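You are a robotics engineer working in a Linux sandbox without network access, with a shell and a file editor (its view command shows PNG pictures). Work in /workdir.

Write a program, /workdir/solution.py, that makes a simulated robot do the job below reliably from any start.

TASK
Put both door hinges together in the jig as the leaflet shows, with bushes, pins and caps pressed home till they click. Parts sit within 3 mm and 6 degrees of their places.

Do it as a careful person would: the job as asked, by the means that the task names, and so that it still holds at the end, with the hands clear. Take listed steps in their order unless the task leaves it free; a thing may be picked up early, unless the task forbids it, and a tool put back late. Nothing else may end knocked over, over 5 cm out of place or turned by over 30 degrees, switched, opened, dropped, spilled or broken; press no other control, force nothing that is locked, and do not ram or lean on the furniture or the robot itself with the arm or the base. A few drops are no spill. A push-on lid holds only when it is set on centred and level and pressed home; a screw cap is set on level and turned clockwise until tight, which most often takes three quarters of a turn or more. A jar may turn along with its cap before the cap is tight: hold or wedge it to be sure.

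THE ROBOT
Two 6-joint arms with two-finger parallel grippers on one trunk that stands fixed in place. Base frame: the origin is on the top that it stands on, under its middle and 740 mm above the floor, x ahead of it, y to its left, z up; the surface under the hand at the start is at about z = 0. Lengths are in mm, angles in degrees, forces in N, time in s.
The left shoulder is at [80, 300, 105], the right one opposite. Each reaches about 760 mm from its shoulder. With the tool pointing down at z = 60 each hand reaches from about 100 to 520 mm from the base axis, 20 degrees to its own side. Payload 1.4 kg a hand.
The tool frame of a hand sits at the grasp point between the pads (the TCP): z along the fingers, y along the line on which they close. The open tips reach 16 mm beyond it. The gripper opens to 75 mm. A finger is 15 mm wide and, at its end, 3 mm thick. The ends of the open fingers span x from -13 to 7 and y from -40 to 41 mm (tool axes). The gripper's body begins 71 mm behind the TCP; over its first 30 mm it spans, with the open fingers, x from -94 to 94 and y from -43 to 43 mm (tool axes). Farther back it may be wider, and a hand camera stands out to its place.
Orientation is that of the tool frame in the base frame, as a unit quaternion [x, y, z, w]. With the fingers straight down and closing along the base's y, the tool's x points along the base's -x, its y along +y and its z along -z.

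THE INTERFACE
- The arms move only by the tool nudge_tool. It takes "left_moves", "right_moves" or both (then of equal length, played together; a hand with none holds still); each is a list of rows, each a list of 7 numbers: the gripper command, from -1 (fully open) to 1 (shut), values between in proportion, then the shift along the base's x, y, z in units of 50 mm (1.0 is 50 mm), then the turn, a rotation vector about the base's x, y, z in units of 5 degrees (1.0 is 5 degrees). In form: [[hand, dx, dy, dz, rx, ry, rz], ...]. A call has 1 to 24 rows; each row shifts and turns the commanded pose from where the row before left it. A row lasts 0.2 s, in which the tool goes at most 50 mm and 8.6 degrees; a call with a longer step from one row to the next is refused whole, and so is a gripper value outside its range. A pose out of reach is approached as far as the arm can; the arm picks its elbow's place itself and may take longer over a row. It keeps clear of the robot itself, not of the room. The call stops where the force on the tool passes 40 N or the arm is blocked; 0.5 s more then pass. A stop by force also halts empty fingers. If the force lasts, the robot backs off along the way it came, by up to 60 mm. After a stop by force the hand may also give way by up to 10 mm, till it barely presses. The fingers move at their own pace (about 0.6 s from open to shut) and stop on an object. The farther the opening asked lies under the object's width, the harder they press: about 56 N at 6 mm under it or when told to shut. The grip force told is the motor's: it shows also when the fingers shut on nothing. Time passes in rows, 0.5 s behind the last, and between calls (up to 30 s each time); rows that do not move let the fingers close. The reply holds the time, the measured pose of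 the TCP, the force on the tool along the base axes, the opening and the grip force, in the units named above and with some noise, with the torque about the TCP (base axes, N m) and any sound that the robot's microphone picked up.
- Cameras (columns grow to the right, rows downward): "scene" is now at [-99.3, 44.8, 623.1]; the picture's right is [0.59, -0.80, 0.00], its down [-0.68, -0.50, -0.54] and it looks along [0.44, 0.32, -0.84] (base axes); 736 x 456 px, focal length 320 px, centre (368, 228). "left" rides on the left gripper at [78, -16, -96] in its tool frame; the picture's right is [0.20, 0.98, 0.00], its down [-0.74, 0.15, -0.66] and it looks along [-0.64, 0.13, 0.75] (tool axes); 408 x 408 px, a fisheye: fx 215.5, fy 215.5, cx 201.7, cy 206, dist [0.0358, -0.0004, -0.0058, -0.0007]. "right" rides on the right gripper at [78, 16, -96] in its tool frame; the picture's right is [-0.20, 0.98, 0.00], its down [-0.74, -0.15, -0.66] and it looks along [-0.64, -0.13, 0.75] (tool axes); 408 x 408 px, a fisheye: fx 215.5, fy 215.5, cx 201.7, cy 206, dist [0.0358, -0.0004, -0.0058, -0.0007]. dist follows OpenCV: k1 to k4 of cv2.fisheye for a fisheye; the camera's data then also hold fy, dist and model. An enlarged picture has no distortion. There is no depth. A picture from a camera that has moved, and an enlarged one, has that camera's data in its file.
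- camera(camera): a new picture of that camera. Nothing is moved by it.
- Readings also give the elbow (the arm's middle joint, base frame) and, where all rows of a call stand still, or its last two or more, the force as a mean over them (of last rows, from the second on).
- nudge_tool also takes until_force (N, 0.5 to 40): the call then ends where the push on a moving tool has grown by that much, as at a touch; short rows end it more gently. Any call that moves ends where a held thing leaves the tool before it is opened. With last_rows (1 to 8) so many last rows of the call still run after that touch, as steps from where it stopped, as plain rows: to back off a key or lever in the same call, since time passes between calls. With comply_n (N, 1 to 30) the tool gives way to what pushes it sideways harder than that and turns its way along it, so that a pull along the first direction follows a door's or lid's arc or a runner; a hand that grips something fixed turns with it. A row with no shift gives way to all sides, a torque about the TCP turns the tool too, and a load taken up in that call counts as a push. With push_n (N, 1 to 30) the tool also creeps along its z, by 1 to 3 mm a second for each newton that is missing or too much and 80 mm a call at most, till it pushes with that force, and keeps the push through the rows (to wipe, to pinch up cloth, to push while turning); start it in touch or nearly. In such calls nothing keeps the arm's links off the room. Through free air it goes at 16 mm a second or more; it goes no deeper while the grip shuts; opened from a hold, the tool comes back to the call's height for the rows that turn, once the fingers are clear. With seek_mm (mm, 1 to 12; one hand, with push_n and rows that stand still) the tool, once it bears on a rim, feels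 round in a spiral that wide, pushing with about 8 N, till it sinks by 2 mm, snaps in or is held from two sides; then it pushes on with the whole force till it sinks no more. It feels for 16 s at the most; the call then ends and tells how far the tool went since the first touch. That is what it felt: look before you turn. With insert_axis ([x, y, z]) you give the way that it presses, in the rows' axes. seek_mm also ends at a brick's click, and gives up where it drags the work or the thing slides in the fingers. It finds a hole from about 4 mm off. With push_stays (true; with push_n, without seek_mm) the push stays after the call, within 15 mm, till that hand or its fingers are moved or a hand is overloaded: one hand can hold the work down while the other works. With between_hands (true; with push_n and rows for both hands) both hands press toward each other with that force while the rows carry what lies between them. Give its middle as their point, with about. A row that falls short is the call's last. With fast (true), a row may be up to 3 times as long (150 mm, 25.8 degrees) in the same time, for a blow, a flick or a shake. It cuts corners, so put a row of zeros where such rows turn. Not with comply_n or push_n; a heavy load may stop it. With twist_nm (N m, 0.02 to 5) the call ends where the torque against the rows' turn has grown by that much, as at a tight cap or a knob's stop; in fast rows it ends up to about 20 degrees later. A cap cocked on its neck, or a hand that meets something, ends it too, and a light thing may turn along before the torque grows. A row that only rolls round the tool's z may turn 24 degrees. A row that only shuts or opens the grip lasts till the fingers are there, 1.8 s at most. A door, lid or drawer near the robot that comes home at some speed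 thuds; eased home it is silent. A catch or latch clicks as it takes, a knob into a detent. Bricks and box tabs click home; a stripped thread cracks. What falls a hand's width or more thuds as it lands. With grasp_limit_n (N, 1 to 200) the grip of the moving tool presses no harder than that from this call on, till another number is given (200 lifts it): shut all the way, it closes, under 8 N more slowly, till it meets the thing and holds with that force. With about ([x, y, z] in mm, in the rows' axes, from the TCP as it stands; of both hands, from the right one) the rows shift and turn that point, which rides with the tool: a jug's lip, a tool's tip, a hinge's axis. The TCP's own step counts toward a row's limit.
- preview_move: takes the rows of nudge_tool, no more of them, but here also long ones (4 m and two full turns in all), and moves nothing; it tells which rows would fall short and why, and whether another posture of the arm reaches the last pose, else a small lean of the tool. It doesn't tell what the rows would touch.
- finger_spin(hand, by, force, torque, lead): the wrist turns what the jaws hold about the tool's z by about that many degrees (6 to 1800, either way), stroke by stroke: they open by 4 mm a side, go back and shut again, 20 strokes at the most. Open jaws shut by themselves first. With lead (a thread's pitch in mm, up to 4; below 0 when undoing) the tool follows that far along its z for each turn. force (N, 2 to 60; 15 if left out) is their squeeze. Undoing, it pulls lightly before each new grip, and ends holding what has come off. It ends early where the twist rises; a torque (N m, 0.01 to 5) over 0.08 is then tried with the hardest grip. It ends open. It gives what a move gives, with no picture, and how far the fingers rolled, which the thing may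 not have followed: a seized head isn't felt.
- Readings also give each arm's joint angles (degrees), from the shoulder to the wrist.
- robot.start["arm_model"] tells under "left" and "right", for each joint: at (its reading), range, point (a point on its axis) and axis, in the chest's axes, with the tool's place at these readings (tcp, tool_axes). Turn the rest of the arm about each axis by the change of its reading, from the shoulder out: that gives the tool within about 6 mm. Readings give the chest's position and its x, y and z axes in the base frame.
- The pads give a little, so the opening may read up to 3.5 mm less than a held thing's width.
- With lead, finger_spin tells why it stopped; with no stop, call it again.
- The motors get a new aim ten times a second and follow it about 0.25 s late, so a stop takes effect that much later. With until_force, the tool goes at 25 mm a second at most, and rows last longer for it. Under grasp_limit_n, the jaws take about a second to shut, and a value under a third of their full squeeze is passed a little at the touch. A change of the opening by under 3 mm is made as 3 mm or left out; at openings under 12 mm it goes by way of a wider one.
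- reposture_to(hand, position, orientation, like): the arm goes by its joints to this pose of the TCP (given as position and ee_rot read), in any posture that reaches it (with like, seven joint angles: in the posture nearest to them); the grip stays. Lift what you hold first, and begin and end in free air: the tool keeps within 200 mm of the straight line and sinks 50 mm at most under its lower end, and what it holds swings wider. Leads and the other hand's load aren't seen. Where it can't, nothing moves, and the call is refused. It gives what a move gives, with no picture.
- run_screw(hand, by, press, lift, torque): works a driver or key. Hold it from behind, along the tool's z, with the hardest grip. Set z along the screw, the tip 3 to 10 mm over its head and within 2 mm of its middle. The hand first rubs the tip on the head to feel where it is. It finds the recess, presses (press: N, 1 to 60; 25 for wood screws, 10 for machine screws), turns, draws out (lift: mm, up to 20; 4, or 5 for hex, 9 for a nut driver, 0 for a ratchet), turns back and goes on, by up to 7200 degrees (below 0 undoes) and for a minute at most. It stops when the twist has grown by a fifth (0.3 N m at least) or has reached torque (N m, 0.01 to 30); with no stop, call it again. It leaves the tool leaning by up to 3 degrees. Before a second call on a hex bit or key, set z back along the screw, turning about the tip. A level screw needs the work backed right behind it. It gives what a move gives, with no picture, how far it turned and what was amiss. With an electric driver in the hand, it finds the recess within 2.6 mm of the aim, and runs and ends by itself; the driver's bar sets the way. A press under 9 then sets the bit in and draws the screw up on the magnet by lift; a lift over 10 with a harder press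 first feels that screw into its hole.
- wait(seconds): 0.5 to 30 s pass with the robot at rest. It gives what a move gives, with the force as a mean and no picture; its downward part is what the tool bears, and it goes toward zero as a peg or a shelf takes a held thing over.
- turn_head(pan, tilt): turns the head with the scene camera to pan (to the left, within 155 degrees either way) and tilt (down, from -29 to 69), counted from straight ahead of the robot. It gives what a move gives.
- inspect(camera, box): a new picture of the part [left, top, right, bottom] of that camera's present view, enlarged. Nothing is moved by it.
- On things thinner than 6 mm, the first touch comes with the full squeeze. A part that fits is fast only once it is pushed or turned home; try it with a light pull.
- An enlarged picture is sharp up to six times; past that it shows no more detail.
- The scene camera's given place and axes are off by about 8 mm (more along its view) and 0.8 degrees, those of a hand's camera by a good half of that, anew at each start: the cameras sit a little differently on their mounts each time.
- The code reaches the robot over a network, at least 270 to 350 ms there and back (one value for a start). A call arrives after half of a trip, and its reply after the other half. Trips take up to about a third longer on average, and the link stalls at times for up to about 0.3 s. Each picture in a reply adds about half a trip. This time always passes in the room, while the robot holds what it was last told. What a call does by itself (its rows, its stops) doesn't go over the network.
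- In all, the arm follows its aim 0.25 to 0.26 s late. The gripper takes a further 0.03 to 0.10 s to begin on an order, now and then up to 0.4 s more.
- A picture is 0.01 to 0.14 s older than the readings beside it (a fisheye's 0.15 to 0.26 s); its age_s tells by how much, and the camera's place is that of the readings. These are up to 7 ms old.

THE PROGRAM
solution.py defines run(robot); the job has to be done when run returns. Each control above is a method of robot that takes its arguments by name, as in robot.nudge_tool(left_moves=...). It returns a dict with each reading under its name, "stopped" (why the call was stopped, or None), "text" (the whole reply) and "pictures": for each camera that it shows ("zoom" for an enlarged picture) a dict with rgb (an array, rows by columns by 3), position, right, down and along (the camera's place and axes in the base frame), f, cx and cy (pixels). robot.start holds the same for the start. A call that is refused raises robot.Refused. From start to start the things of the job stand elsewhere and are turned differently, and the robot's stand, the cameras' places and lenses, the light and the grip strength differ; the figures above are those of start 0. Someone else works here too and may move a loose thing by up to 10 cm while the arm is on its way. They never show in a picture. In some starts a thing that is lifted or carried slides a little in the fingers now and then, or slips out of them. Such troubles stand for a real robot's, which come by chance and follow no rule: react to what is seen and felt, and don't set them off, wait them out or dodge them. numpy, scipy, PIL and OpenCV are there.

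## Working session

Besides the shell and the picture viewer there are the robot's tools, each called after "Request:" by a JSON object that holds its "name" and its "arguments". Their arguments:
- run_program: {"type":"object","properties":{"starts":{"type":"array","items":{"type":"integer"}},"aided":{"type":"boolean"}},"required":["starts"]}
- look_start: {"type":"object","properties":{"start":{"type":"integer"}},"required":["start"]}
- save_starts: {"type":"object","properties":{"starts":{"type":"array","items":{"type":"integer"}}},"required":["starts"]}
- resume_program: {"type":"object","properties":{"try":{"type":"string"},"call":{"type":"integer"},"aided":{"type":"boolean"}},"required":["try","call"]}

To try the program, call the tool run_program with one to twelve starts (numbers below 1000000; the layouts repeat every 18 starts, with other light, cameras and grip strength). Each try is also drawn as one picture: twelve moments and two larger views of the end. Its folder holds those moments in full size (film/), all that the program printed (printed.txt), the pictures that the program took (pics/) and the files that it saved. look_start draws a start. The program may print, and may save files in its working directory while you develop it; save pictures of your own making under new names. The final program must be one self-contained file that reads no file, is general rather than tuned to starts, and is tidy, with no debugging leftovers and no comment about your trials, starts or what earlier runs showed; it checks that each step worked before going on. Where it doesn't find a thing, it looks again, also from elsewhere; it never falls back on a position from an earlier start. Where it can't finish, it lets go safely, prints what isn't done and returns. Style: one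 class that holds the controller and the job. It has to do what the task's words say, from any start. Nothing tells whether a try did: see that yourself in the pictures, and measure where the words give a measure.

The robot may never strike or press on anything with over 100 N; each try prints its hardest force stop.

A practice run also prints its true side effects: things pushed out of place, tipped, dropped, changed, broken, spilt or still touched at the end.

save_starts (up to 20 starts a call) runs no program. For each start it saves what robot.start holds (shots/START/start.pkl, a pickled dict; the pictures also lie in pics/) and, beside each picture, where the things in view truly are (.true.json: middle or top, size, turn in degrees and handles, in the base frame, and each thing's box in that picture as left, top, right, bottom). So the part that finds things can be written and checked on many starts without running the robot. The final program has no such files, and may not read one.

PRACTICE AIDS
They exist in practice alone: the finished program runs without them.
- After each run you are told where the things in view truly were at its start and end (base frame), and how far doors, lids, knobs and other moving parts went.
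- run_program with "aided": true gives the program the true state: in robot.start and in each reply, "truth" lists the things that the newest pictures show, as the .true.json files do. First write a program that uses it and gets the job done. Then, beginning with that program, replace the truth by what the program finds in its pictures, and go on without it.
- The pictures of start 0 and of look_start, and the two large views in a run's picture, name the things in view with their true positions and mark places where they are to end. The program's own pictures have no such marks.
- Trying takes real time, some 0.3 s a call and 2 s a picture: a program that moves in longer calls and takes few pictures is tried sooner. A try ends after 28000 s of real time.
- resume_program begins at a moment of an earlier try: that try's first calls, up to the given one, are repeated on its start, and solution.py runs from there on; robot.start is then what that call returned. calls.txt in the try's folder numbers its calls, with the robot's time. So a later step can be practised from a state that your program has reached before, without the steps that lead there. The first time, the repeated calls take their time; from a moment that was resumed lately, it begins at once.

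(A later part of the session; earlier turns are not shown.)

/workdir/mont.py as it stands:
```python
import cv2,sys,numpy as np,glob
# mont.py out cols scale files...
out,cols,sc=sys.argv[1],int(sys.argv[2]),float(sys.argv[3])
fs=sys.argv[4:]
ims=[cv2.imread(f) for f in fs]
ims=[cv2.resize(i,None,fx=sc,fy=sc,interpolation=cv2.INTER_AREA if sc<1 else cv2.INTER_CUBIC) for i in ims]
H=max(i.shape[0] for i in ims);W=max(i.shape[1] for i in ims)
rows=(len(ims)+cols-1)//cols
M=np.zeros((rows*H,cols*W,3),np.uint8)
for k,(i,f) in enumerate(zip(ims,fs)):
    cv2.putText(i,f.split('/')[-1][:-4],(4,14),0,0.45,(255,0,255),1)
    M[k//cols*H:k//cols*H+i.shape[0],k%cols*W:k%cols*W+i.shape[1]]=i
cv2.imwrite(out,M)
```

View /workdir/view/a.png

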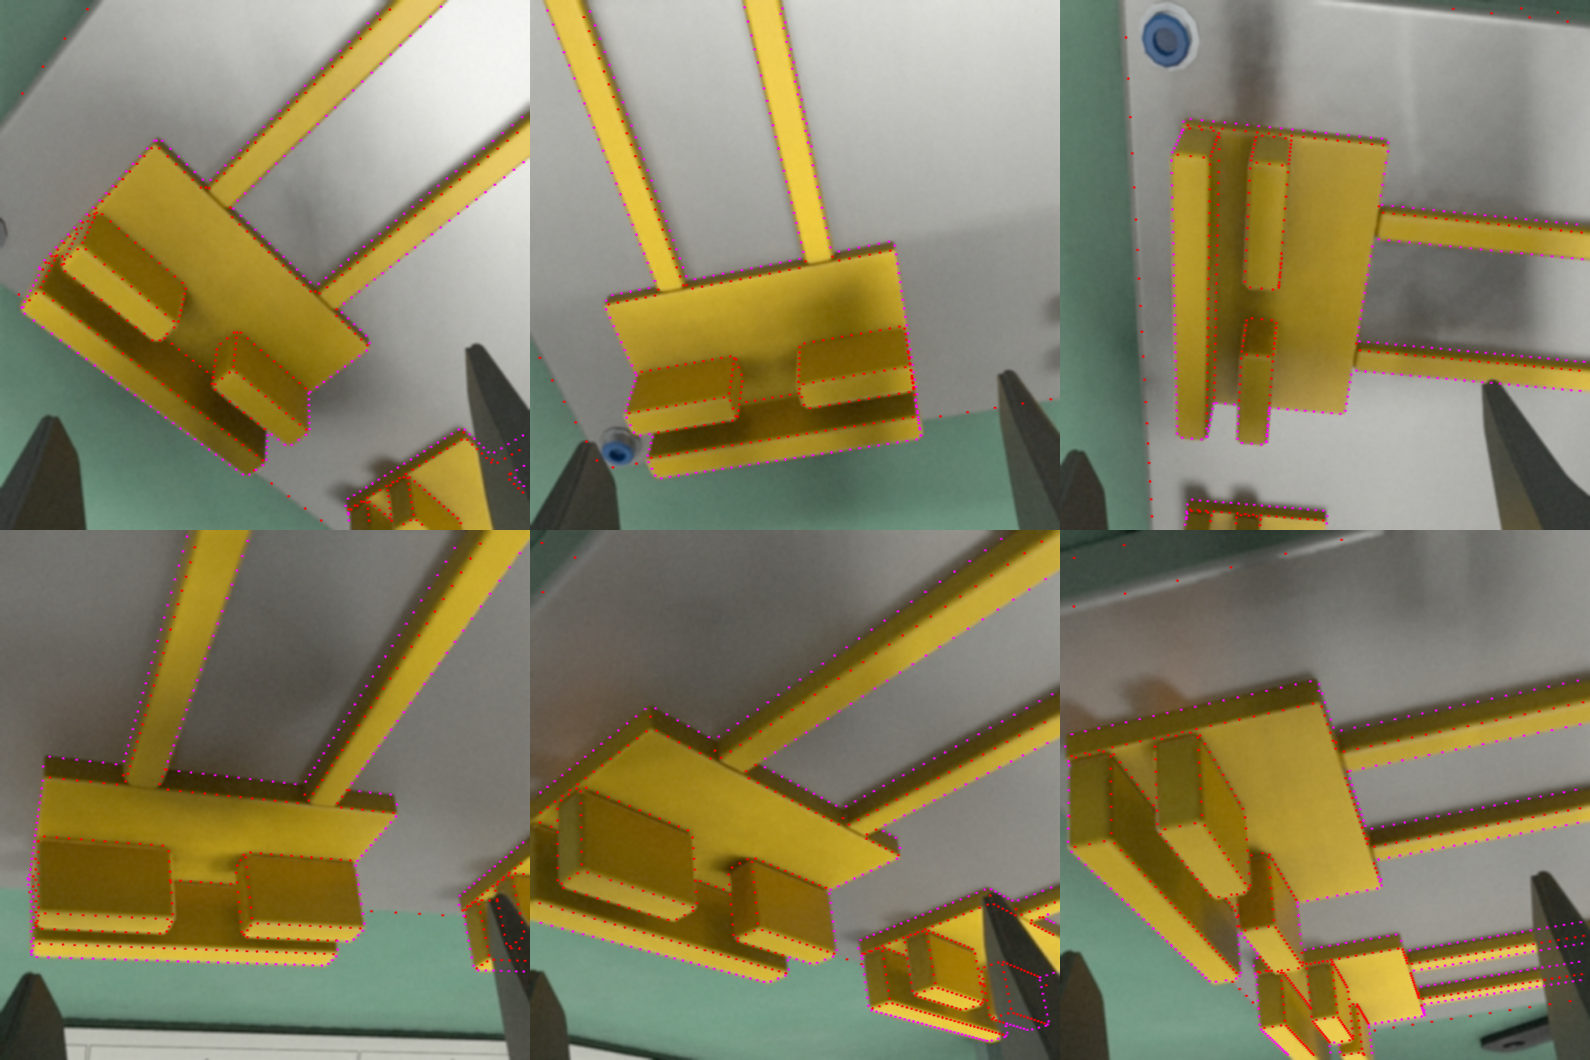

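```bash
cd /workdir; ls -la . src dev runs; cat src/00_head.py src/10_maths.py src/20_shapes.py src/30_vision.py
```

```text
.:
total 60
drwxr-xr-x  9 agent agent 4096 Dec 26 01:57 .
drwxr-xr-x 22 root  root  4096 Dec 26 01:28 ..
-rw-r--r--  1 agent agent 1900 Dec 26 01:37 base.py
drwxr-xr-x  2 agent agent 4096 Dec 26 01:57 dev
-rw-r--r--  1 agent agent 1579 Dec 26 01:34 kin.py
-rw-r--r--  1 agent agent  608 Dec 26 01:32 mont.py
drwxr-xr-x  2 agent agent 4096 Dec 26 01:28 pics
drwxr-xr-x 12 agent agent 4096 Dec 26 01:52 runs
drwxr-xr-x 20 agent agent 4096 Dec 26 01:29 shots
-rw-r--r--  1 agent agent 5367 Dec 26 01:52 solution.py
drwxr-xr-x  2 agent agent 4096 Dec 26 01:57 src
drwxr-xr-x  3 agent agent 4096 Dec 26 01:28 start0
-rw-r--r--  1 agent agent  514 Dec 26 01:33 util.py
drwxr-xr-x  2 agent agent 4096 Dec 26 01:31 view

dev:
total 88
drwxr-xr-x 2 agent agent  4096 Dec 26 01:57 .
drwxr-xr-x 9 agent agent  4096 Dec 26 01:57 ..
-rw-r--r-- 1 agent agent  1379 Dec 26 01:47 jig.pkl
-rw-r--r-- 1 agent agent 37987 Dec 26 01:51 layouts.pkl
-rw-r--r-- 1 agent agent  2058 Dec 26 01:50 layouts.py
-rw-r--r-- 1 agent agent  3054 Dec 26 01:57 lib.py
-rw-r--r-- 1 agent agent   778 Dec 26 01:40 m_body.py
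-rw-r--r-- 1 agent agent  1220 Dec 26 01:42 m_fork.py
-rw-r--r-- 1 agent agent  1283 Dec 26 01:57 m_jig.py
-rw-r--r-- 1 agent agent  7905 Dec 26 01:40 meas.py
-rw-r--r-- 1 agent agent  1193 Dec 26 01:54 prev.py
-rw-r--r-- 1 agent agent  2407 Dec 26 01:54 prevfit.py

runs:
total 48
drwxr-xr-x 12 agent agent 4096 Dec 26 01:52 .
drwxr-xr-x  9 agent agent 4096 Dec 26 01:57 ..
drwxr-xr-x  3 agent agent 4096 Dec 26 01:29 002_start1
drwxr-xr-x  4 agent agent 4096 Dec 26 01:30 003_start1
drwxr-xr-x  4 agent agent 4096 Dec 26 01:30 004_start1
drwxr-xr-x  4 agent agent 4096 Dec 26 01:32 005_start1
drwxr-xr-x  4 agent agent 4096 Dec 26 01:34 006_start1
drwxr-xr-x  4 agent agent 4096 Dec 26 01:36 007_start1
drwxr-xr-x  4 agent agent 4096 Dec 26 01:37 008_start1
drwxr-xr-x  4 agent agent 4096 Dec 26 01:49 009_start1
drwxr-xr-x  4 agent agent 4096 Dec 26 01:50 010_start1
drwxr-xr-x  4 agent agent 4096 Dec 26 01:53 011_start13

src:
total 32
drwxr-xr-x 2 agent agent 4096 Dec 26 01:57 .
drwxr-xr-x 9 agent agent 4096 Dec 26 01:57 ..
-rw-r--r-- 1 agent agent  234 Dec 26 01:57 00_head.py
-rw-r--r-- 1 agent agent 1227 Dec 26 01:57 10_maths.py
-rw-r--r-- 1 agent agent 3926 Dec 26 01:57 20_shapes.py
-rw-r--r-- 1 agent agent 9862 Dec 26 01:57 30_vision.py
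"""Assemble two door hinges in their jig."""
from types import SimpleNamespace

import cv2
import numpy as np
from scipy.optimize import least_squares
from scipy.spatial import ConvexHull
from scipy.spatial.transform import Rotation

# ------------------------------------------------------------------ geometry
X, Y, Z = np.eye(3)


def rot(v):
    """Rotation matrix of a rotation vector in degrees."""
    return cv2.Rodrigues(np.radians(np.asarray(v, float)))[0]


def rotvec(R):
    return np.degrees(Rotation.from_matrix(R[:3, :3]).as_rotvec())


def frame(p=(0, 0, 0), R=None):
    T = np.eye(4)
    T[:3, 3] = p
    if R is not None:
        T[:3, :3] = R
    return T


def flat(x, y, z=0.0, yaw=0.0):
    return frame((x, y, z), rot(Z * yaw))


def inv(T):
    return frame(-T[:3, :3].T @ T[:3, 3], T[:3, :3].T)


def apply(T, P):
    return np.asarray(P, float) @ T[:3, :3].T + T[:3, 3]


def shifted(T, d):
    return frame(T[:3, 3] + d, T[:3, :3])


def yaw_of(T):
    return np.degrees(np.arctan2(T[1, 0] - T[0, 1], T[0, 0] + T[1, 1]))


def tilt_of(T):
    return np.degrees(np.arccos(np.clip(T[2, 2], -1, 1)))


def twist(T):
    """A small displacement as six numbers: shift in mm, turn in degrees."""
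    return np.r_[T[:3, 3], rotvec(T)]


def screw(d):
    return frame(d[:3], rot(d[3:]))


def norm(v, axis=-1):
    return np.linalg.norm(v, axis=axis)


def unit(v):
    v = np.asarray(v, float)
    return v / (norm(v)[..., None] + 1e-12)
# -------------------------------------------------------------------- shapes
def solid(points, look, radius=0.0, spacing=2.5):
    """A convex piece: its bounding planes and points along its edges."""
    points = np.asarray(points, float)
    hull = ConvexHull(points)
    normals = hull.equations[:, :3]
    rows = []
    for i, (corners, others) in enumerate(zip(hull.simplices, hull.neighbors)):
        for k, j in enumerate(others):
            if j < i or normals[i] @ normals[j] > 0.99999:
                continue
            a, b = points[np.delete(corners, k)]
            length = norm(b - a)
            count = max(1, int(length / spacing))
            rows += [np.r_[a + (b - a) * (n + 0.5) / count, (b - a) / length, normals[i], normals[j], radius]
                     for n in range(count)]
    planes = np.unique(hull.equations.round(6), axis=0)
    return SimpleNamespace(planes=planes, edges=np.array(rows), look=look, points=points)


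def slab(outline, z0, z1, look, radius=0.0, spacing=2.5):
    return solid([(x, y, z) for x, y in outline for z in (z0, z1)], look, radius, spacing)


def block(xs, ys, zs, look, radius=0.0, spacing=2.5):
    return slab([(x, y) for x in xs for y in ys], *zs, look, radius, spacing)


def turned(profile, look, radius=0.0, at=(0, 0), spacing=1.5):
    """A convex body of revolution about z, from its (r, z) profile."""
    a = np.arange(36) * np.pi / 18
    return solid([(at[0] + 1.002 * r * np.cos(t), at[1] + 1.002 * r * np.sin(t), z) for r, z in profile for t in a],
                 look, radius, spacing)


def rim(centre, r, normal, look):
    """The rim of a hole in a face with the given outward normal."""
    u = unit(np.cross(normal, [0.6, 0.8, 0.0] if normal[2] else Z))
    v = np.cross(normal, u)
    a = np.linspace(0, 2 * np.pi, int(4 * r), endpoint=False)
    rows = [np.r_[np.add(centre, r * (np.cos(t) * u + np.sin(t) * v)), np.cos(t) * v - np.sin(t) * u, normal, normal, -1]
            for t in a]
    return SimpleNamespace(planes=None, edges=np.array(rows), look=look, points=np.array([centre], float))


def shape(pieces):
    """Join pieces that touch; edges that lie flush with or inside another piece drop out."""
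    solids = [p for p in pieces if p.planes is not None]
    rows = np.vstack([p.edges for p in pieces])
    looks = np.concatenate([[p.look] * len(p.edges) for p in pieces])
    P, T, A, B, radius = rows[:, :3], rows[:, 3:6], rows[:, 6:9], rows[:, 9:12], rows[:, 12]
    owner = np.concatenate([[n] * len(p.edges) for n, p in enumerate(pieces)])
    filled = np.zeros((3, len(P)), bool)
    for n, piece in enumerate(pieces):
        if piece.planes is not None:
            for k, (a, b) in enumerate(((1, -1), (-1, 1), (1, 1))):
                Q = P + 0.3 * unit(a * A + b * B)
                filled[k] |= (owner != n) & ((Q @ piece.planes[:, :3].T + piece.planes[:, 3]).max(1) < -0.01)
    hole = radius < 0
    sharp = (A * B).sum(1) < 0.85
    count = filled.sum(0)
    keep = hole | (count == 0) | (sharp & (count == 2) & filled[2])
    radius = np.where(hole | (count > 0), 0, radius)
    points = np.vstack([p.points for p in pieces])
    return SimpleNamespace(solids=solids, P=P[keep], T=T[keep], A=A[keep], B=B[keep], radius=radius[keep],
                           hole=hole[keep], sharp=(sharp | hole)[keep], inner=(count > 0)[keep] & ~hole[keep],
                           look=looks[keep], low=points.min(0), high=points.max(0))


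def crossed(solids, P, D, margin):
    """Which of the segments from P to P + D pass through one of the solids, grown by the margin."""
    hit = np.zeros(len(P), bool)
    for piece in solids:
        a = P @ piece.planes[:, :3].T + (piece.planes[:, 3] - margin)
        b = D @ piece.planes[:, :3].T
        t = -a / np.where(np.abs(b) < 1e-9, 1e-9, b)
        hit |= np.where(b < -1e-9, t, 0).max(1).clip(0) < np.where(b < -1e-9, 1, t).min(1).clip(None, 1)
    return hit
# -------------------------------------------------------------------- vision
def ramp(v, low, high):
    return np.clip((v - low) / (high - low), 0, 1)


def likeness(rgb, look):
    """How much each pixel looks like the material, from 0 to 1."""
    r, g, b = np.moveaxis(np.asarray(rgb, np.float32), -1, 0)
    top = np.maximum(np.maximum(r, g), b) + 6
    if look in ("yellow", "brass"):
        low = 0.25 if look == "yellow" else 0.12
        return ramp((np.minimum(r, 1.25 * g) - b) / top, low, 2 * low) * ramp((r - g) / top, -0.25, -0.1)
    if look == "blue":
        return ramp((b - r) / top, 0.2, 0.4) * ramp((b - g) / top, 0.05, 0.15)
    if look == "red":
        return ramp((r - np.maximum(g, b)) / top, 0.2, 0.4)
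    if look == "bench":
        return ramp((g - r) / top, 0.1, 0.22) * ramp((g - b) / top, -0.02, 0.04)
    if look == "dark":
        return (1 - ramp(top, 130, 190)) * (1 - ramp(top - np.minimum(np.minimum(r, g), b), 24, 40))
    return np.ones_like(r)


COLOURED = ("yellow", "brass", "blue", "red")


def view_of(picture):
    """A picture ready for measuring; its pose is the camera's, as the robot reads it."""
    u, _, v = np.linalg.svd(np.array([picture["right"], picture["down"], picture["along"]], float).T)
    rgb = cv2.GaussianBlur(np.asarray(picture["rgb"], np.float32), (0, 0), 0.8)
    return SimpleNamespace(rgb=rgb, tone=16 * np.sqrt(rgb), f=float(picture["f"]), pose=frame(picture["position"], u @ v),
                           centre=np.array([picture["cx"], picture["cy"]], float) - 0.5, maps={})


def project(view, P):
    return view.centre + view.f * P[..., :2] / np.maximum(P[..., 2:], 1.0)


def outline(view, model, pose, others=()):
    """The model's edge points that the camera sees, with the picture's normals there.

    pose is the model's frame in the camera's; others are (model, pose) pairs that may hide it."""
    eye = inv(pose)[:3, 3]
    ray = unit(eye - model.P)
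    a, b = (ray * model.A).sum(1), (ray * model.B).sum(1)
    border = (a * b < 0) & ~model.inner
    uv = project(view, apply(pose, model.P))
    keep = (border | (model.sharp & (np.maximum(a, b) > 0.08))) & (apply(pose, model.P)[:, 2] > 20)
    keep &= (uv > 3).all(1) & (uv < np.array(view.rgb.shape[1::-1]) - 4).all(1)
    i = np.flatnonzero(keep)
    i = i[~crossed(model.solids, model.P[i], eye - model.P[i], -0.15)]
    for other, at in others:
        to_other = inv(at) @ pose
        P = apply(to_other, model.P[i])
        i = i[~crossed(other.solids, P, inv(at)[:3, 3] - P, 0.8)]
    P, T, A, B, ray, border = model.P[i], model.T[i], model.A[i], model.B[i], ray[i], border[i]
    out = unit(np.cross(T, ray))
    out *= np.where((out * (A + B)).sum(1) < 0, -1, 1)[:, None]
    bulge = np.where(border[:, None], out, unit(A + B))
    P = P + model.radius[i, None] * (bulge - (A + B) / (1 + (A * B).sum(1))[:, None])
    uv = project(view, apply(pose, P))
    along = unit(project(view, apply(pose, P + 0.1 * T)) - uv)
    normal = along[:, ::-1] * [1, -1]
    normal *= np.sign(((project(view, apply(pose, P + 0.1 * out)) - uv) * normal).sum(1) + 1e-12)[:, None]
    look = model.look[i]
    alone = np.zeros(len(i), bool)
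    for name in set(look) & set(COLOURED):
        k = np.flatnonzero((look == name) & ~model.hole[i])
        Q = model.P[i[k]] + 0.6 * out[k]
        alone[k] = ~crossed([s for s in model.solids if s.look == name], Q + 60 * ray[k], -260 * ray[k], 0)
    weight = np.where(alone, 1.0, np.where(border, 0.8, np.where(model.inner[i], 0.35, 0.55)))
    return SimpleNamespace(P=P, uv=uv, normal=normal, look=look, alone=alone, hole=model.hole[i], weight=weight)


def edge_peaks(view, line, reach, count=3):
    """For each outline point, the strongest steps of colour along its normal: offsets in pixels and strengths."""
    steps = np.arange(-reach - 3, reach + 3.1, 0.5)
    at = line.uv[:, None] + steps[:, None] * line.normal[:, None]
    tone = 0
    for k in (-1.5, 0, 1.5):
        q = (at + k * line.normal[:, None, ::-1] * [1, -1]).astype(np.float32)
        tone = tone + cv2.remap(view.tone, q[..., 0], q[..., 1], cv2.INTER_LINEAR, borderMode=cv2.BORDER_REPLICATE) / 3
    slope = norm(tone[:, 2:] - tone[:, :-2])
    left, mid, right = slope[:, 3:-5], slope[:, 4:-4], slope[:, 5:-3]
    strength = np.where((mid >= left) & (mid > right), mid.clip(1.0) - 1.0, 0)
    strength = strength / (strength + 8)
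    for name in set(line.look):
        k = (line.look == name) & ~line.hole
        like = likeness((tone[k] / 16) ** 2, name)
        inside, outside = like[:, :-10], like[:, 10:]
        if name in COLOURED:
            inside = inside * np.where(line.alone[k, None], (inside - outside).clip(0) ** 0.5, outside)
        strength[k] *= 0.03 + 0.97 * inside
    offset = steps[5:-5] + 0.25 * (left - right) / np.minimum(left - 2 * mid + right, -1e-6) * (strength > 0)
    best = np.argsort(-strength, axis=1)[:, :count]
    return np.take_along_axis(offset, best, 1), np.take_along_axis(strength, best, 1)


def refine(view, model, pose, prior, sigma, others=(), reaches=(8, 4, 2)):
    """Pull the model onto the picture's edges. sigma says how far it may lie from the prior, in its own axes.

    Returns the pose, the share of the outline found, and the information that the picture gave."""
    inverse = np.diag(1 / np.asarray(sigma, float) ** 2) if np.ndim(sigma) == 1 else np.linalg.inv(sigma)
    found, support, information = 0.0, 0.0, np.zeros((6, 6))
    for reach in reaches:
        line = outline(view, model, pose, others)
        if len(line.P) < 8:
            return SimpleNamespace(pose=pose, found=0.0, support=0.0, information=np.zeros((6, 6)), count=0)
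        offset, strength = edge_peaks(view, line, reach)
        trust = line.weight * min(1.0, 60 / len(line.P)) ** 0.5
        for spread in np.linspace(0.7, 0.3, 4) * reach:
            C = apply(pose, line.P)
            miss = offset - ((project(view, C) - line.uv) * line.normal).sum(1)[:, None]
            vote = strength * np.exp(-0.5 * (miss / spread) ** 2)
            error = (vote * miss).sum(1) / (vote.sum(1) + 1e-9)
            w = trust * vote.max(1) / max(0.35, 0.3 * spread) ** 2
            g = np.c_[line.normal, -(line.normal * C[:, :2]).sum(1) / C[:, 2]] * (view.f / C[:, 2:]) @ pose[:3, :3]
            J = np.c_[g, np.radians(np.cross(line.P, g))]
            information = (J.T * w) @ J
            pull = inverse @ twist(inv(prior) @ pose)
            pose = pose @ screw(np.linalg.solve(information + inverse, J.T @ (w * error) - pull))
        hit = (np.minimum(strength / 0.3, 1) * np.exp(-0.5 * (miss / 0.8) ** 2)).max(1)
        found = (hit @ line.weight) / line.weight.sum()
        support = (hit * strength.max(1) ** 0.5) @ line.weight
    return SimpleNamespace(pose=pose, found=found, support=support, information=information, count=len(line.P))


def edge_maps(view, look):
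    """Half-size maps of edge strength for eight directions."""
    if look not in view.maps:
        image = 120 * likeness(view.rgb, look)[..., None] if look in COLOURED else view.tone
        image = cv2.resize(image, None, fx=0.5, fy=0.5, interpolation=cv2.INTER_AREA)
        gx, gy = (np.atleast_3d(cv2.Sobel(image, -1, *d)) / 8 for d in ((1, 0), (0, 1)))
        size = [norm(gx * np.cos(a) + gy * np.sin(a)) for a in np.arange(8) * np.pi / 8]
        maps = [(size[k] - size[k - 4]) / (size[k] + 5) for k in range(8)]
        view.maps[look] = [cv2.GaussianBlur(np.maximum(m, 0.4 * m).astype(np.float32), (0, 0), 1.3) for m in maps]
    return view.maps[look]


def slide(view, model, pose, reach, others=()):
    """Shift the model across the picture, by up to reach mm, to where its outline fits best."""
    line = outline(view, model, pose, others)
    if len(line.P) < 8:
        return 0.0, pose
    depth = apply(pose, line.P)[:, 2].mean()
    n = int(np.clip(reach * view.f / depth / 2, 2, 110))
    look = max(set(line.look), key=lambda name: (name in COLOURED, (line.look == name).sum()))
    use = np.flatnonzero(line.alone & (line.look == look) if look in COLOURED else line.weight > 0.4)
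    use = use[::len(use) // 200 + 1]
    maps = [np.pad(m, n + 2) for m in edge_maps(view, look)]
    turn = np.round(np.arctan2(line.normal[:, 1], line.normal[:, 0]) * 8 / np.pi).astype(int) % 8
    total = np.zeros((2 * n + 1, 2 * n + 1), np.float32)
    for (u, v), k in zip(np.round(line.uv[use] / 2 - 0.25).astype(int) + 2, turn[use]):
        total += maps[k][v:v + 2 * n + 1, u:u + 2 * n + 1]
    grid = np.arange(-n, n + 1) / n
    total *= 1 - 0.15 * (grid[:, None] ** 2 + grid ** 2)
    v, u = np.unravel_index(total.argmax(), total.shape)
    return total[v, u] / max(len(use), 1), shifted(pose, np.array([u - n, v - n, 0]) * 2 * depth / view.f)


def locate(view, model, prior, sigma, others=(), tries=8, keep=3):
    """Find the model near the prior: slide it from a number of guesses, then refine the best of them."""
    spread = np.diag(np.asarray(sigma, float) ** 2) if np.ndim(sigma) == 1 else sigma
    reach = 2.5 * np.sqrt(np.diag(spread)[:3].max())
    rng = np.random.default_rng(0)
    middle = (model.low + model.high) / 2
    guesses = []
    for k in range(tries):
        pose = prior @ screw((k > 0) * rng.multivariate_normal(np.zeros(6), spread))
        was, now = apply(prior, middle), apply(pose, middle)
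        guesses.append(slide(view, model, shifted(pose, was * now[2] / was[2] - now), reach, others))
    guesses.sort(key=lambda guess: -guess[0])
    fits = [refine(view, model, pose, prior, spread, others) for pose in [prior] + [g[1] for g in guesses[:keep]]]
    inverse = np.linalg.inv(spread)

    def merit(fit):
        d = twist(inv(prior) @ fit.pose)
        return fit.support * np.exp(-0.006 * d @ inverse @ d)

    best = max(fits, key=merit)
    return refine(view, model, best.pose, prior, spread, others, reaches=(3, 2))
```

```bash
cd /workdir; cat kin.py base.py dev/lib.py dev/m_jig.py
```

```text
import numpy as np
from scipy.spatial.transform import Rotation
def rot(v): return Rotation.from_rotvec(np.radians(v)).as_matrix()
def rotvec(R): return np.degrees(Rotation.from_matrix(R).as_rotvec())
DOWN=np.diag([-1.,1,-1])
def tool(yaw=0,pitch=0,roll=0): return rot([0,0,yaw])@rot([0,-pitch,0])@rot([roll,0,0])@DOWN
R0=np.array([[0.,0,1],[0,1,0],[-1,0,0]])
SIDE={'left':1,'right':-1}
def fk(hand,a):
    R1=rot([0,0,a[0]]); p=np.array([60.,300*SIDE[hand],105])+R1@[20,0,0]
    p=p+R1@rot([0,a[1],0])@[0,0,264]
    p=p+R1@rot([0,a[1]+a[2],0])@[245,0,60]
    R=R1@rot([0,a[1]+a[2]+a[3],0]); p=p+R@[74,0,0]
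    R=R@rot([0,0,a[4]])@rot([a[5],0,0])@R0
    return p+R@[44,0,166.3],R
def ik(hand,p,R):
    w=p-R@[44,0,166.3]-[60,300*SIDE[hand],105]
    a1=np.degrees(np.arctan2(w[1],w[0]))
    M=rot([0,0,-a1])@R@R0.T
    a5=np.arcsin(np.clip(M[1,0],-1,1)); ph=np.arctan2(-M[2,0],M[0,0]); a6=np.arctan2(-M[1,2],M[1,1])
    r=np.hypot(w[0],w[1])-20-74*np.cos(ph); z=w[2]+74*np.sin(ph)
    L2=np.hypot(245,60); d=np.hypot(r,z)
    c=(264**2+d*d-L2**2)/(2*264*d)
    if abs(c)>1: return None
    a2=np.arctan2(r,z)-np.arccos(c)
    f=np.arctan2(60,245)-np.arctan2(z-264*np.cos(a2),r-264*np.sin(a2))
    return np.array([a1,*np.degrees([a2,f-a2,ph-f,a5,a6])])
def margin(hand,a):
    if a is None: return -99
    lo=np.array([-173 if hand=='left' else -148,-88,-88,-88,-88,-118]); hi=np.array([148 if hand=='left' else 173,118,85,88,88,118])
    return min((a-lo).min(),(hi-a).min())
def angles(hand,q):
    s=SIDE[hand]; return np.array([-s*q[0],q[1],q[3]-90,q[4],s*(q[5]-90),-s*q[6]])
class B:
    def __init__(s,robot):
        s.r=robot; s.st=robot.start; s.g={'left':-1,'right':-1}
    def pose(s,h):
        return np.array(s.st[h+'_position']),Rotation.from_quat(s.st[h+'_ee_rot']).as_matrix()
    def rows(s,h,rows,**k):
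        s.st=s.r.nudge_tool(**{h+'_moves':[[float(x) for x in r] for r in rows]},**k); return s.st
    def show(s,h,tag=''):
        p,R=s.pose(h)
        print(tag,'t',s.st['clock'],p,rotvec(R@DOWN.T),'F',s.st[h+'_ft_force'],'w',s.st[h+'_gripper_width'],s.st[h+'_grip_force'],s.st['stopped'],[ (k,v) for k,v in s.st.items() if 'reach' in k or 'sound' in k or 'heard' in k])
    def go(s,h,p,R,step=35,**k):
        p0,R0_=s.pose(h); d=np.array(p)-p0; w=rotvec(R@R0_.T)
        n=int(max(np.linalg.norm(d)/step,np.linalg.norm(w)/8))+1
        row=[s.g[h],*(d/50/n),*(w/5/n)]
        while n>0:
            s.rows(h,[row]*min(n,24),**k); n-=24
        q,Q=s.pose(h); print('go err',q-p,rotvec(Q@R.T),s.st['stopped'],[ (k,v) for k,v in s.st.items() if 'reach' in k])
    def fish(s,h,P):
        p,R=s.pose(h); sg=SIDE[h]
        C=np.array([[0.2*sg,0.98,0],[-0.74,0.15*sg,-0.66],[-0.64,0.13*sg,0.75]])
        d=C@(R.T@(np.array(P)-p)-[78,-16*sg,-96]); r=np.hypot(d[0],d[1]); th=np.arctan2(r,d[2]); th*=1+0.0358*th*th
        return np.array([201.7,206])+215.5*th*d[:2]/r, np.linalg.norm(d)
    def zoom(s,h,P,size):
        c,D=s.fish(h,P); w=215.5*size/2/D
        return s.r.inspect(camera=h,box=[int(max(0,c[0]-w)),int(max(0,c[1]-w)),int(min(408,c[0]+w)),int(min(408,c[1]+w))])
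    def szoom(s,P,size):
        p=s.r.camera(camera='scene')['pictures']['scene']
        d=np.array(P)-p['position']; z=d@p['along']
        c=np.array([p['cx']+p['f']*d@p['right']/z,p['cy']+p['f']*d@p['down']/z]); h=p['f']*size/2/z; w=h*736/456
        return s.r.inspect(camera='scene',box=[int(max(0,c[0]-w)),int(max(0,c[1]-h)),int(min(736,c[0]+w)),int(min(456,c[1]+h))])
import glob,json,sys,pickle,time
for _f in sorted(glob.glob('/workdir/src/[0-3]*.py')): exec(compile(open(_f).read(),_f,'exec'))
np.set_printoptions(precision=2,suppress=True,linewidth=170)
def load(path):
    path=path[:-4] if path.endswith('.png') else path
    d=json.load(open(path+'.json')); d['rgb']=cv2.imread(path+'.png')[:,:,::-1].copy()
    return view_of(d)
def zooms(run): return sorted(glob.glob(f'/workdir/runs/{run}_*/pics/*zoom.png'))
def overlay(view,items,sc=1,gamma=.7):
    im=cv2.resize((255*(view.rgb[:,:,::-1]/255.)**gamma).astype(np.uint8),None,fx=sc,fy=sc,interpolation=cv2.INTER_CUBIC)
    for k,(m,T) in enumerate(items):
        l=outline(view,m,T,[x for j,x in enumerate(items) if j!=k])
        for (u,v),a in zip((l.uv+.5)*sc-.5,l.alone):
            cv2.circle(im,(int(u*16),int(v*16)),10,[(255,0,255) if a else (0,0,255),(255,255,0),(0,255,0),(0,255,255),(255,128,0)][k%5],-1,cv2.LINE_AA,4)
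    return im
def sheet(ims,out,cols=4):
    H=max(i.shape[0] for i in ims);W=max(i.shape[1] for i in ims)
    M=np.zeros(((len(ims)+cols-1)//cols*H,cols*W,3),np.uint8)
    for k,i in enumerate(ims): M[k//cols*H:k//cols*H+i.shape[0],k%cols*W:k%cols*W+i.shape[1]]=i
    cv2.imwrite('/workdir/'+out,M)
def shapefit(views,make,par,free,poses,rounds=(4,3,3,2,2),others=None,sig=(30,30,30,10,10,10),priors=None,shared=False):
    """joint fit of shape numbers and poses; model derivative by nearest outline point"""
    from scipy.spatial import cKDTree
    par=dict(par); poses=list(poses); others=others or [()]*len(views); priors=priors or list(poses)
    for reach in rounds:
        m=make(par); ms=[make({**par,k:par[k]+.05}) for k in free]; nf=len(free); Js=[];rs=[]
        for n,(v,o) in enumerate(zip(views,others)):
            poses[n]=refine(v,m,poses[n],priors[n],sig,o,(reach,)).pose if not shared else poses[n]
            T=poses[n]; l=outline(v,m,T,o); off,st=edge_peaks(v,l,reach); vote=st*np.exp(-.5*(off/(.45*reach))**2)
            e=(vote*off).sum(1)/(vote.sum(1)+1e-9); w=np.sqrt(vote.max(1)*l.weight)
            J=np.zeros((len(e),nf+6*len(views)))
            for j,mm in enumerate(ms):
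                l2=outline(v,mm,T,o); d,i=cKDTree(np.c_[l2.P,l2.normal*3]).query(np.c_[l.P,l.normal*3])
                J[:,j]=np.where(d<.4,((l2.uv[i]-l.uv)*l.normal).sum(1)/.05,0)
            C=apply(T,l.P); g=np.c_[l.normal,-(l.normal*C[:,:2]).sum(1)/C[:,2]]*(v.f/C[:,2:])@T[:3,:3]
            k=0 if shared else n
            J[:,nf+6*k:nf+6*k+6]=np.c_[g,np.radians(np.cross(l.P,g))]
            Js.append(J*w[:,None]);rs.append(e*w)
        J=np.vstack(Js);r=np.concatenate(rs);A=J.T@J+np.diag(np.r_[np.full(nf,1.),np.tile(1/np.array(sig,float)**2*.1,len(views))]);d=np.linalg.solve(A,J.T@r)
        for j,k in enumerate(free): par[k]+=float(np.clip(d[j],-.8,.8))
        poses=[T@screw(d[nf+6*(0 if shared else n):][:6]) for n,T in enumerate(poses)]
    sd=np.sqrt(np.diag(np.linalg.inv(A)))*.4
    print('rms %.2f'%r.std(),' '.join('%s=%.2f~%.2f'%(k,par[k],sd[j]) for j,k in enumerate(free)))
    return par,poses
from lib import *
def make(q):
    S=[block((-125,125),(q['px'],q['py']),(0,10),'steel',1.0,8)]
    for c in (-60,60):
        S+=[block((c-q['P'],c+q['P']),(q['p0'],q['p1']),(10,q['pz']),'yellow',.1),block((c-q['W'],c+q['W']),(q['b0'],q['b1']),(q['pz'],q['bz']),'yellow',q['rw'])]
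        for s in (-1,1):
            S+=[block((c+s*q['g'],c+s*q['W']),(q['f0'],q['f1']),(q['pz'],q['bz']),'yellow',q['rw']),block((c+s*q['r0'],c+s*q['r1']),(q['ry'],q['p0']),(10,q['rz']),'yellow',q['rr'])]
    return shape(S)
par=dict(px=-88,py=90,W=38,P=38,p0=30,p1=77,pz=15.5,b0=69,b1=77,bz=36,g=8.8,f0=52.5,f1=60.5,r0=15.8,r1=23,ry=-54,rz=16,rw=1.2,rr=1.)
fs=zooms('007')[24:32]+zooms('009')[:8]+zooms('005')[:3]; V=[load(f) for f in fs]
W=flat(169.7,-39.5,0,-90); t=time.time(); m=make(par); print(time.time()-t,len(m.P))
F=[]
for v in V:
    t=time.time(); f=locate(v,m,inv(v.pose)@W,(8,8,8,2.5,2.5,2.5)); F.append(f); print('%.2f %.2f'%(f.found,time.time()-t),twist(inv(W)@v.pose@f.pose))
free=[k for k in par if k not in('p0',)]
par,P=shapefit(V,make,par,free,[f.pose for f in F],rounds=(4,4,3,3,2,2,2))
m=make(par)
sheet([overlay(V[i],[(m,P[i])],1.3) for i in (0,2,4,8,9,10)],'view/a.png',3)
for v,T in zip(V,P): print('%.2f'%refine(v,m,T,T,(9,)*6,reaches=(2,)).found,twist(inv(W)@v.pose@T))
```

View /workdir/start0/pics/000_scene.png

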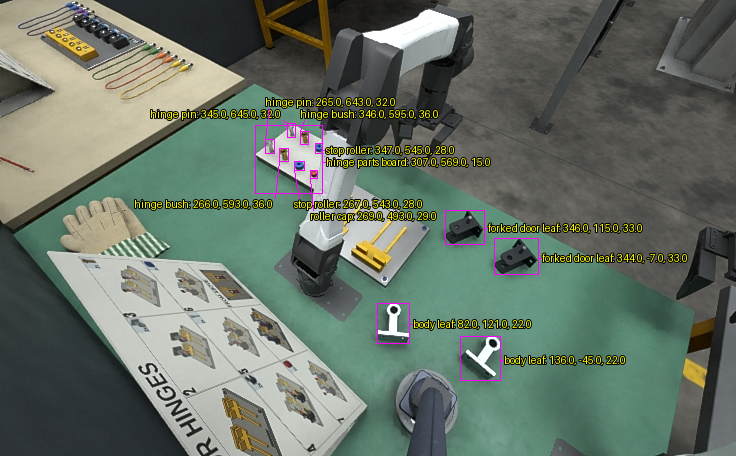

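```bash
cd /workdir; python3 mont.py view/a.png 4 1 $(ls runs/007_*/pics/*zoom.png | sed -n 14,24p); python3 mont.py view/b.png 4 1 $(ls runs/010_*/pics/*zoom.png | head -12); ls runs/010_*/pics; cat runs/010_*/printed.txt | head -50; cat dev/layouts.py; cat util.py
```

```text
000_left.json
000_left.png
000_right.json
000_right.png
000_scene.json
000_scene.png
004_zoom.json
004_zoom.png
008_zoom.json
008_zoom.png
011_zoom.json
011_zoom.png
015_zoom.json
015_zoom.png
019_zoom.json
019_zoom.png
023_zoom.json
023_zoom.png
026_zoom.json
026_zoom.png
030_zoom.json
030_zoom.png
033_zoom.json
033_zoom.png
037_zoom.json
037_zoom.png
041_zoom.json
041_zoom.png
044_zoom.json
044_zoom.png
048_zoom.json
048_zoom.png
052_zoom.json
052_zoom.png
055_zoom.json
055_zoom.png
061_left.json
061_left.png
064_left.json
064_left.png
067_scene.json
067_scene.png
069_scene.json
069_scene.png
071_scene.json
071_scene.png
073_scene.json
073_scene.png
075_scene.json
075_scene.png
077_scene.json
077_scene.png
go err [ 2.  -1.4 -1.4] [ 0.32  0.56 -0.45] None []
[304, -364, 38] 30 25 [ 278.12 -378.94   90.27] 32.3958230111859
go err [-3.02  0.84  4.73] [-0.79 -0.21 -0.02] None []
[329, -407, 40] 30 25 [ 303.12 -421.94   92.27] 31.611763871724385
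go err [-3.62  3.54 -3.87] [-0.03  0.26 -0.2 ] None []
[279, -320, 28] 30 25 [ 253.12 -334.94   80.27] 34.07497676090606
go err [ 4.88 -5.16  3.33] [ 0.7  -0.67  0.38] None []
[254, -277, 28] 30 25 [ 228.12 -291.94   80.27] 32.82064564817557
go err [ 4.58 -3.76 -0.37] [-0.04 -0.52  0.26] None [('right hand out of reach, approached as far as the arm can', "row 2 (row 2: the arm would meet the robot's body; short by 6.0 mm and 0.0 degrees)")]
[257, -362, 22] 30 12.5 [ 226.05 -379.87  136.99] 12.429909363078849
go err [-3.25  2.57 -6.19] [-0.03  0.26 -0.49] None []
[304, -364, 38] -50 10 [ 294.14 -352.25   96.22] 25.951344351137436
go err [-2.94 -0.65  2.38] [0.44 0.59 0.76] None []
[329, -407, 40] -50 10 [ 319.14 -395.25   98.22] 26.531021861769226
go err [ 0.86  2.15 -1.42] [-0.61  0.01 -0.44] None []
[279, -320, 28] -50 10 [ 269.14 -308.25   86.22] 25.92866567362139
go err [ 8.76 -3.55  4.08] [ 0.41 -0.69  0.08] None []
[254, -277, 28] -50 10 [ 244.14 -265.25   86.22] 22.7605889603266
go err [-2.64 -0.65  2.78] [ 0.2  -0.09 -0.08] None []
[257, -362, 22] -50 5.0 [ 243.87 -346.36  140.67] 10.918436629103368
go err [-3.27  0.16 -6.57] [-0.87  0.47 -0.04] None []
[304, -364, 38] 70 0 [ 302.29 -368.7    98.  ] 18.693134803891397
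go err [ 0.61 -1.    3.9 ] [-0.35 -0.1  -1.03] None []
[329, -407, 40] 70 0 [ 327.29 -411.7   100.  ] 18.11572494451505
go err [-2.79  0.8  -2.6 ] [0.01 0.99 0.88] None []
[279, -320, 28] 70 0 [ 277.29 -324.7    88.  ] 20.466442915622054
go err [ 5.41 -2.4   4.6 ] [0.   0.   0.62] None []
[254, -277, 28] 70 0 [ 252.29 -281.7    88.  ] 19.762085572444505
go err [ 1.41  1.7  -2.2 ] [ 0.29 -0.22 -0.2 ] None []
[257, -362, 22] 70 0.0 [ 253.58 -371.4   142.  ] 7.131545970904369
go err [-3.58  1.1  -4.5 ] [-0.07  0.09 -0.52] None []
go err [ 0.8  1.3 -1.3] [0.31 0.05 0.77] None []
go err [ 0.6 -0.1  0. ] [ 0.52 -0.39  0.09] None []
go err [ 24.1 -48.7  45.2] [-22.59  15.7   25.71] None [('left hand out of reach, approached as far as the arm can', 'row 1 (row 1: joint 4 at its end (1 is at the shoulder); short by 4.0 mm and 2.0 degrees)')]
0 69 [-100.2   -0.1  609.4]
60 69 [-130.    51.7  609.4]
-60 69 [-130.1  -51.8  609.4]
120 69 [-190.    51.7  609.5]
-120 69 [-189.8  -51.7  609.4]
155 60 [-225.    30.8  619.5]
import sys; sys.path.insert(0,'/workdir')
from util import *
import pickle,json
from kin import *
def rect(p,z,res=3,x=(-400,700),y=(-850,850)):
    X,Y=np.meshgrid(np.arange(*x,res),np.arange(*y,res),indexing='ij')
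    d=np.stack([X,Y,0*X+z],-1)-p['position']; zz=np.maximum(d@p['along'],1)
    return cv2.remap(p['rgb'],(p['cx']-.5+p['f']*(d@p['right'])/zz).astype('f4'),(p['cy']-.5+p['f']*(d@p['down'])/zz).astype('f4'),cv2.INTER_LINEAR)
out={}
tiles=[]
for s in range(18):
    d=pickle.load(open(f'shots/{s}/start.pkl','rb')); p=d['pictures']['scene']
    im=rect(p,18).astype('f4'); y=(np.minimum(im[...,0],im[...,1])-im[...,2])/(im.max(2)+10); m=(y>.4).astype('f4')
    T=np.zeros((101,101),'f4'); u,v=np.meshgrid(np.arange(-50,51)*3.,np.arange(-50,51)*3.,indexing='ij')
    best=(0,)
    for a in range(0,360,3):
        c,sn=np.cos(np.radians(a)),np.sin(np.radians(a)); X=np.abs(np.abs(c*u+sn*v)-60);Y=-sn*u+c*v
        T=((X<38)&(Y>30)&(Y<77))|((X>15)&(X<24)&(Y>-55)&(Y<30))
        K=np.where(T,1,np.where((np.abs(c*u+sn*v)<125)&(np.abs(Y)<90),-.5,0)).astype('f4')
        r=cv2.matchTemplate(m,K,cv2.TM_CCORR); i,j=np.unravel_index(r.argmax(),r.shape)
        if r.max()>best[0]: best=(r.max(),-400+(i+50)*3,-850+(j+50)*3,a)
    th={}
    for c in('scene','left','right'):
        for t in json.load(open(f'shots/{s}/pics/000_{c}.true.json'))['things']: th[(t['name'],tuple(t['centre']))]=t
    out[s]=dict(jig=best[1:],things=list(th.values()))
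    R=rot([0,0,best[3]]); o=np.array([best[1],best[2],0])
    def pol(P): return ' '.join('%s r%3.0f a%4.0f'%(h[0],np.hypot(P[0]-60,P[1]-300*g),np.degrees(np.arctan2(P[1]-300*g,P[0]-60))) for h,g in SIDE.items() if np.hypot(P[0]-60,P[1]-300*g)<600)
    print(s,best,'| knuckles',[pol(o+R@[c,16,0]) for c in(-60,60)],'| forkstart',[pol(o+R@[c,-50,0]) for c in (-60,60)])
    print('     ',[(t['name'][0],pol(t['centre'])) for t in th.values() if t['name'].endswith('leaf')], [(t['name'],t['centre'],t['yaw']) for t in th.values() if t['name']=='leaflet'])
pickle.dump(out,open('dev/layouts.pkl','wb'))
import json, numpy as np, cv2
np.set_printoptions(precision=2,suppress=True,linewidth=170)
def load(path):
    path=path[:-4] if path.endswith('.png') else path
    d=json.load(open(path+'.json'))
    for k in ('position','right','down','along','dist'):
        if k in d: d[k]=np.array(d[k],float)
    d['rgb']=cv2.imread(path+'.png')[:,:,::-1].copy()
    return d
def back(p,u,v,z):
    d=p['along']+p['right']*(u-p['cx'])/p['f']+p['down']*(v-p['cy'])/p['f']
    return p['position']+d*(z-p['position'][2])/d[2]
```

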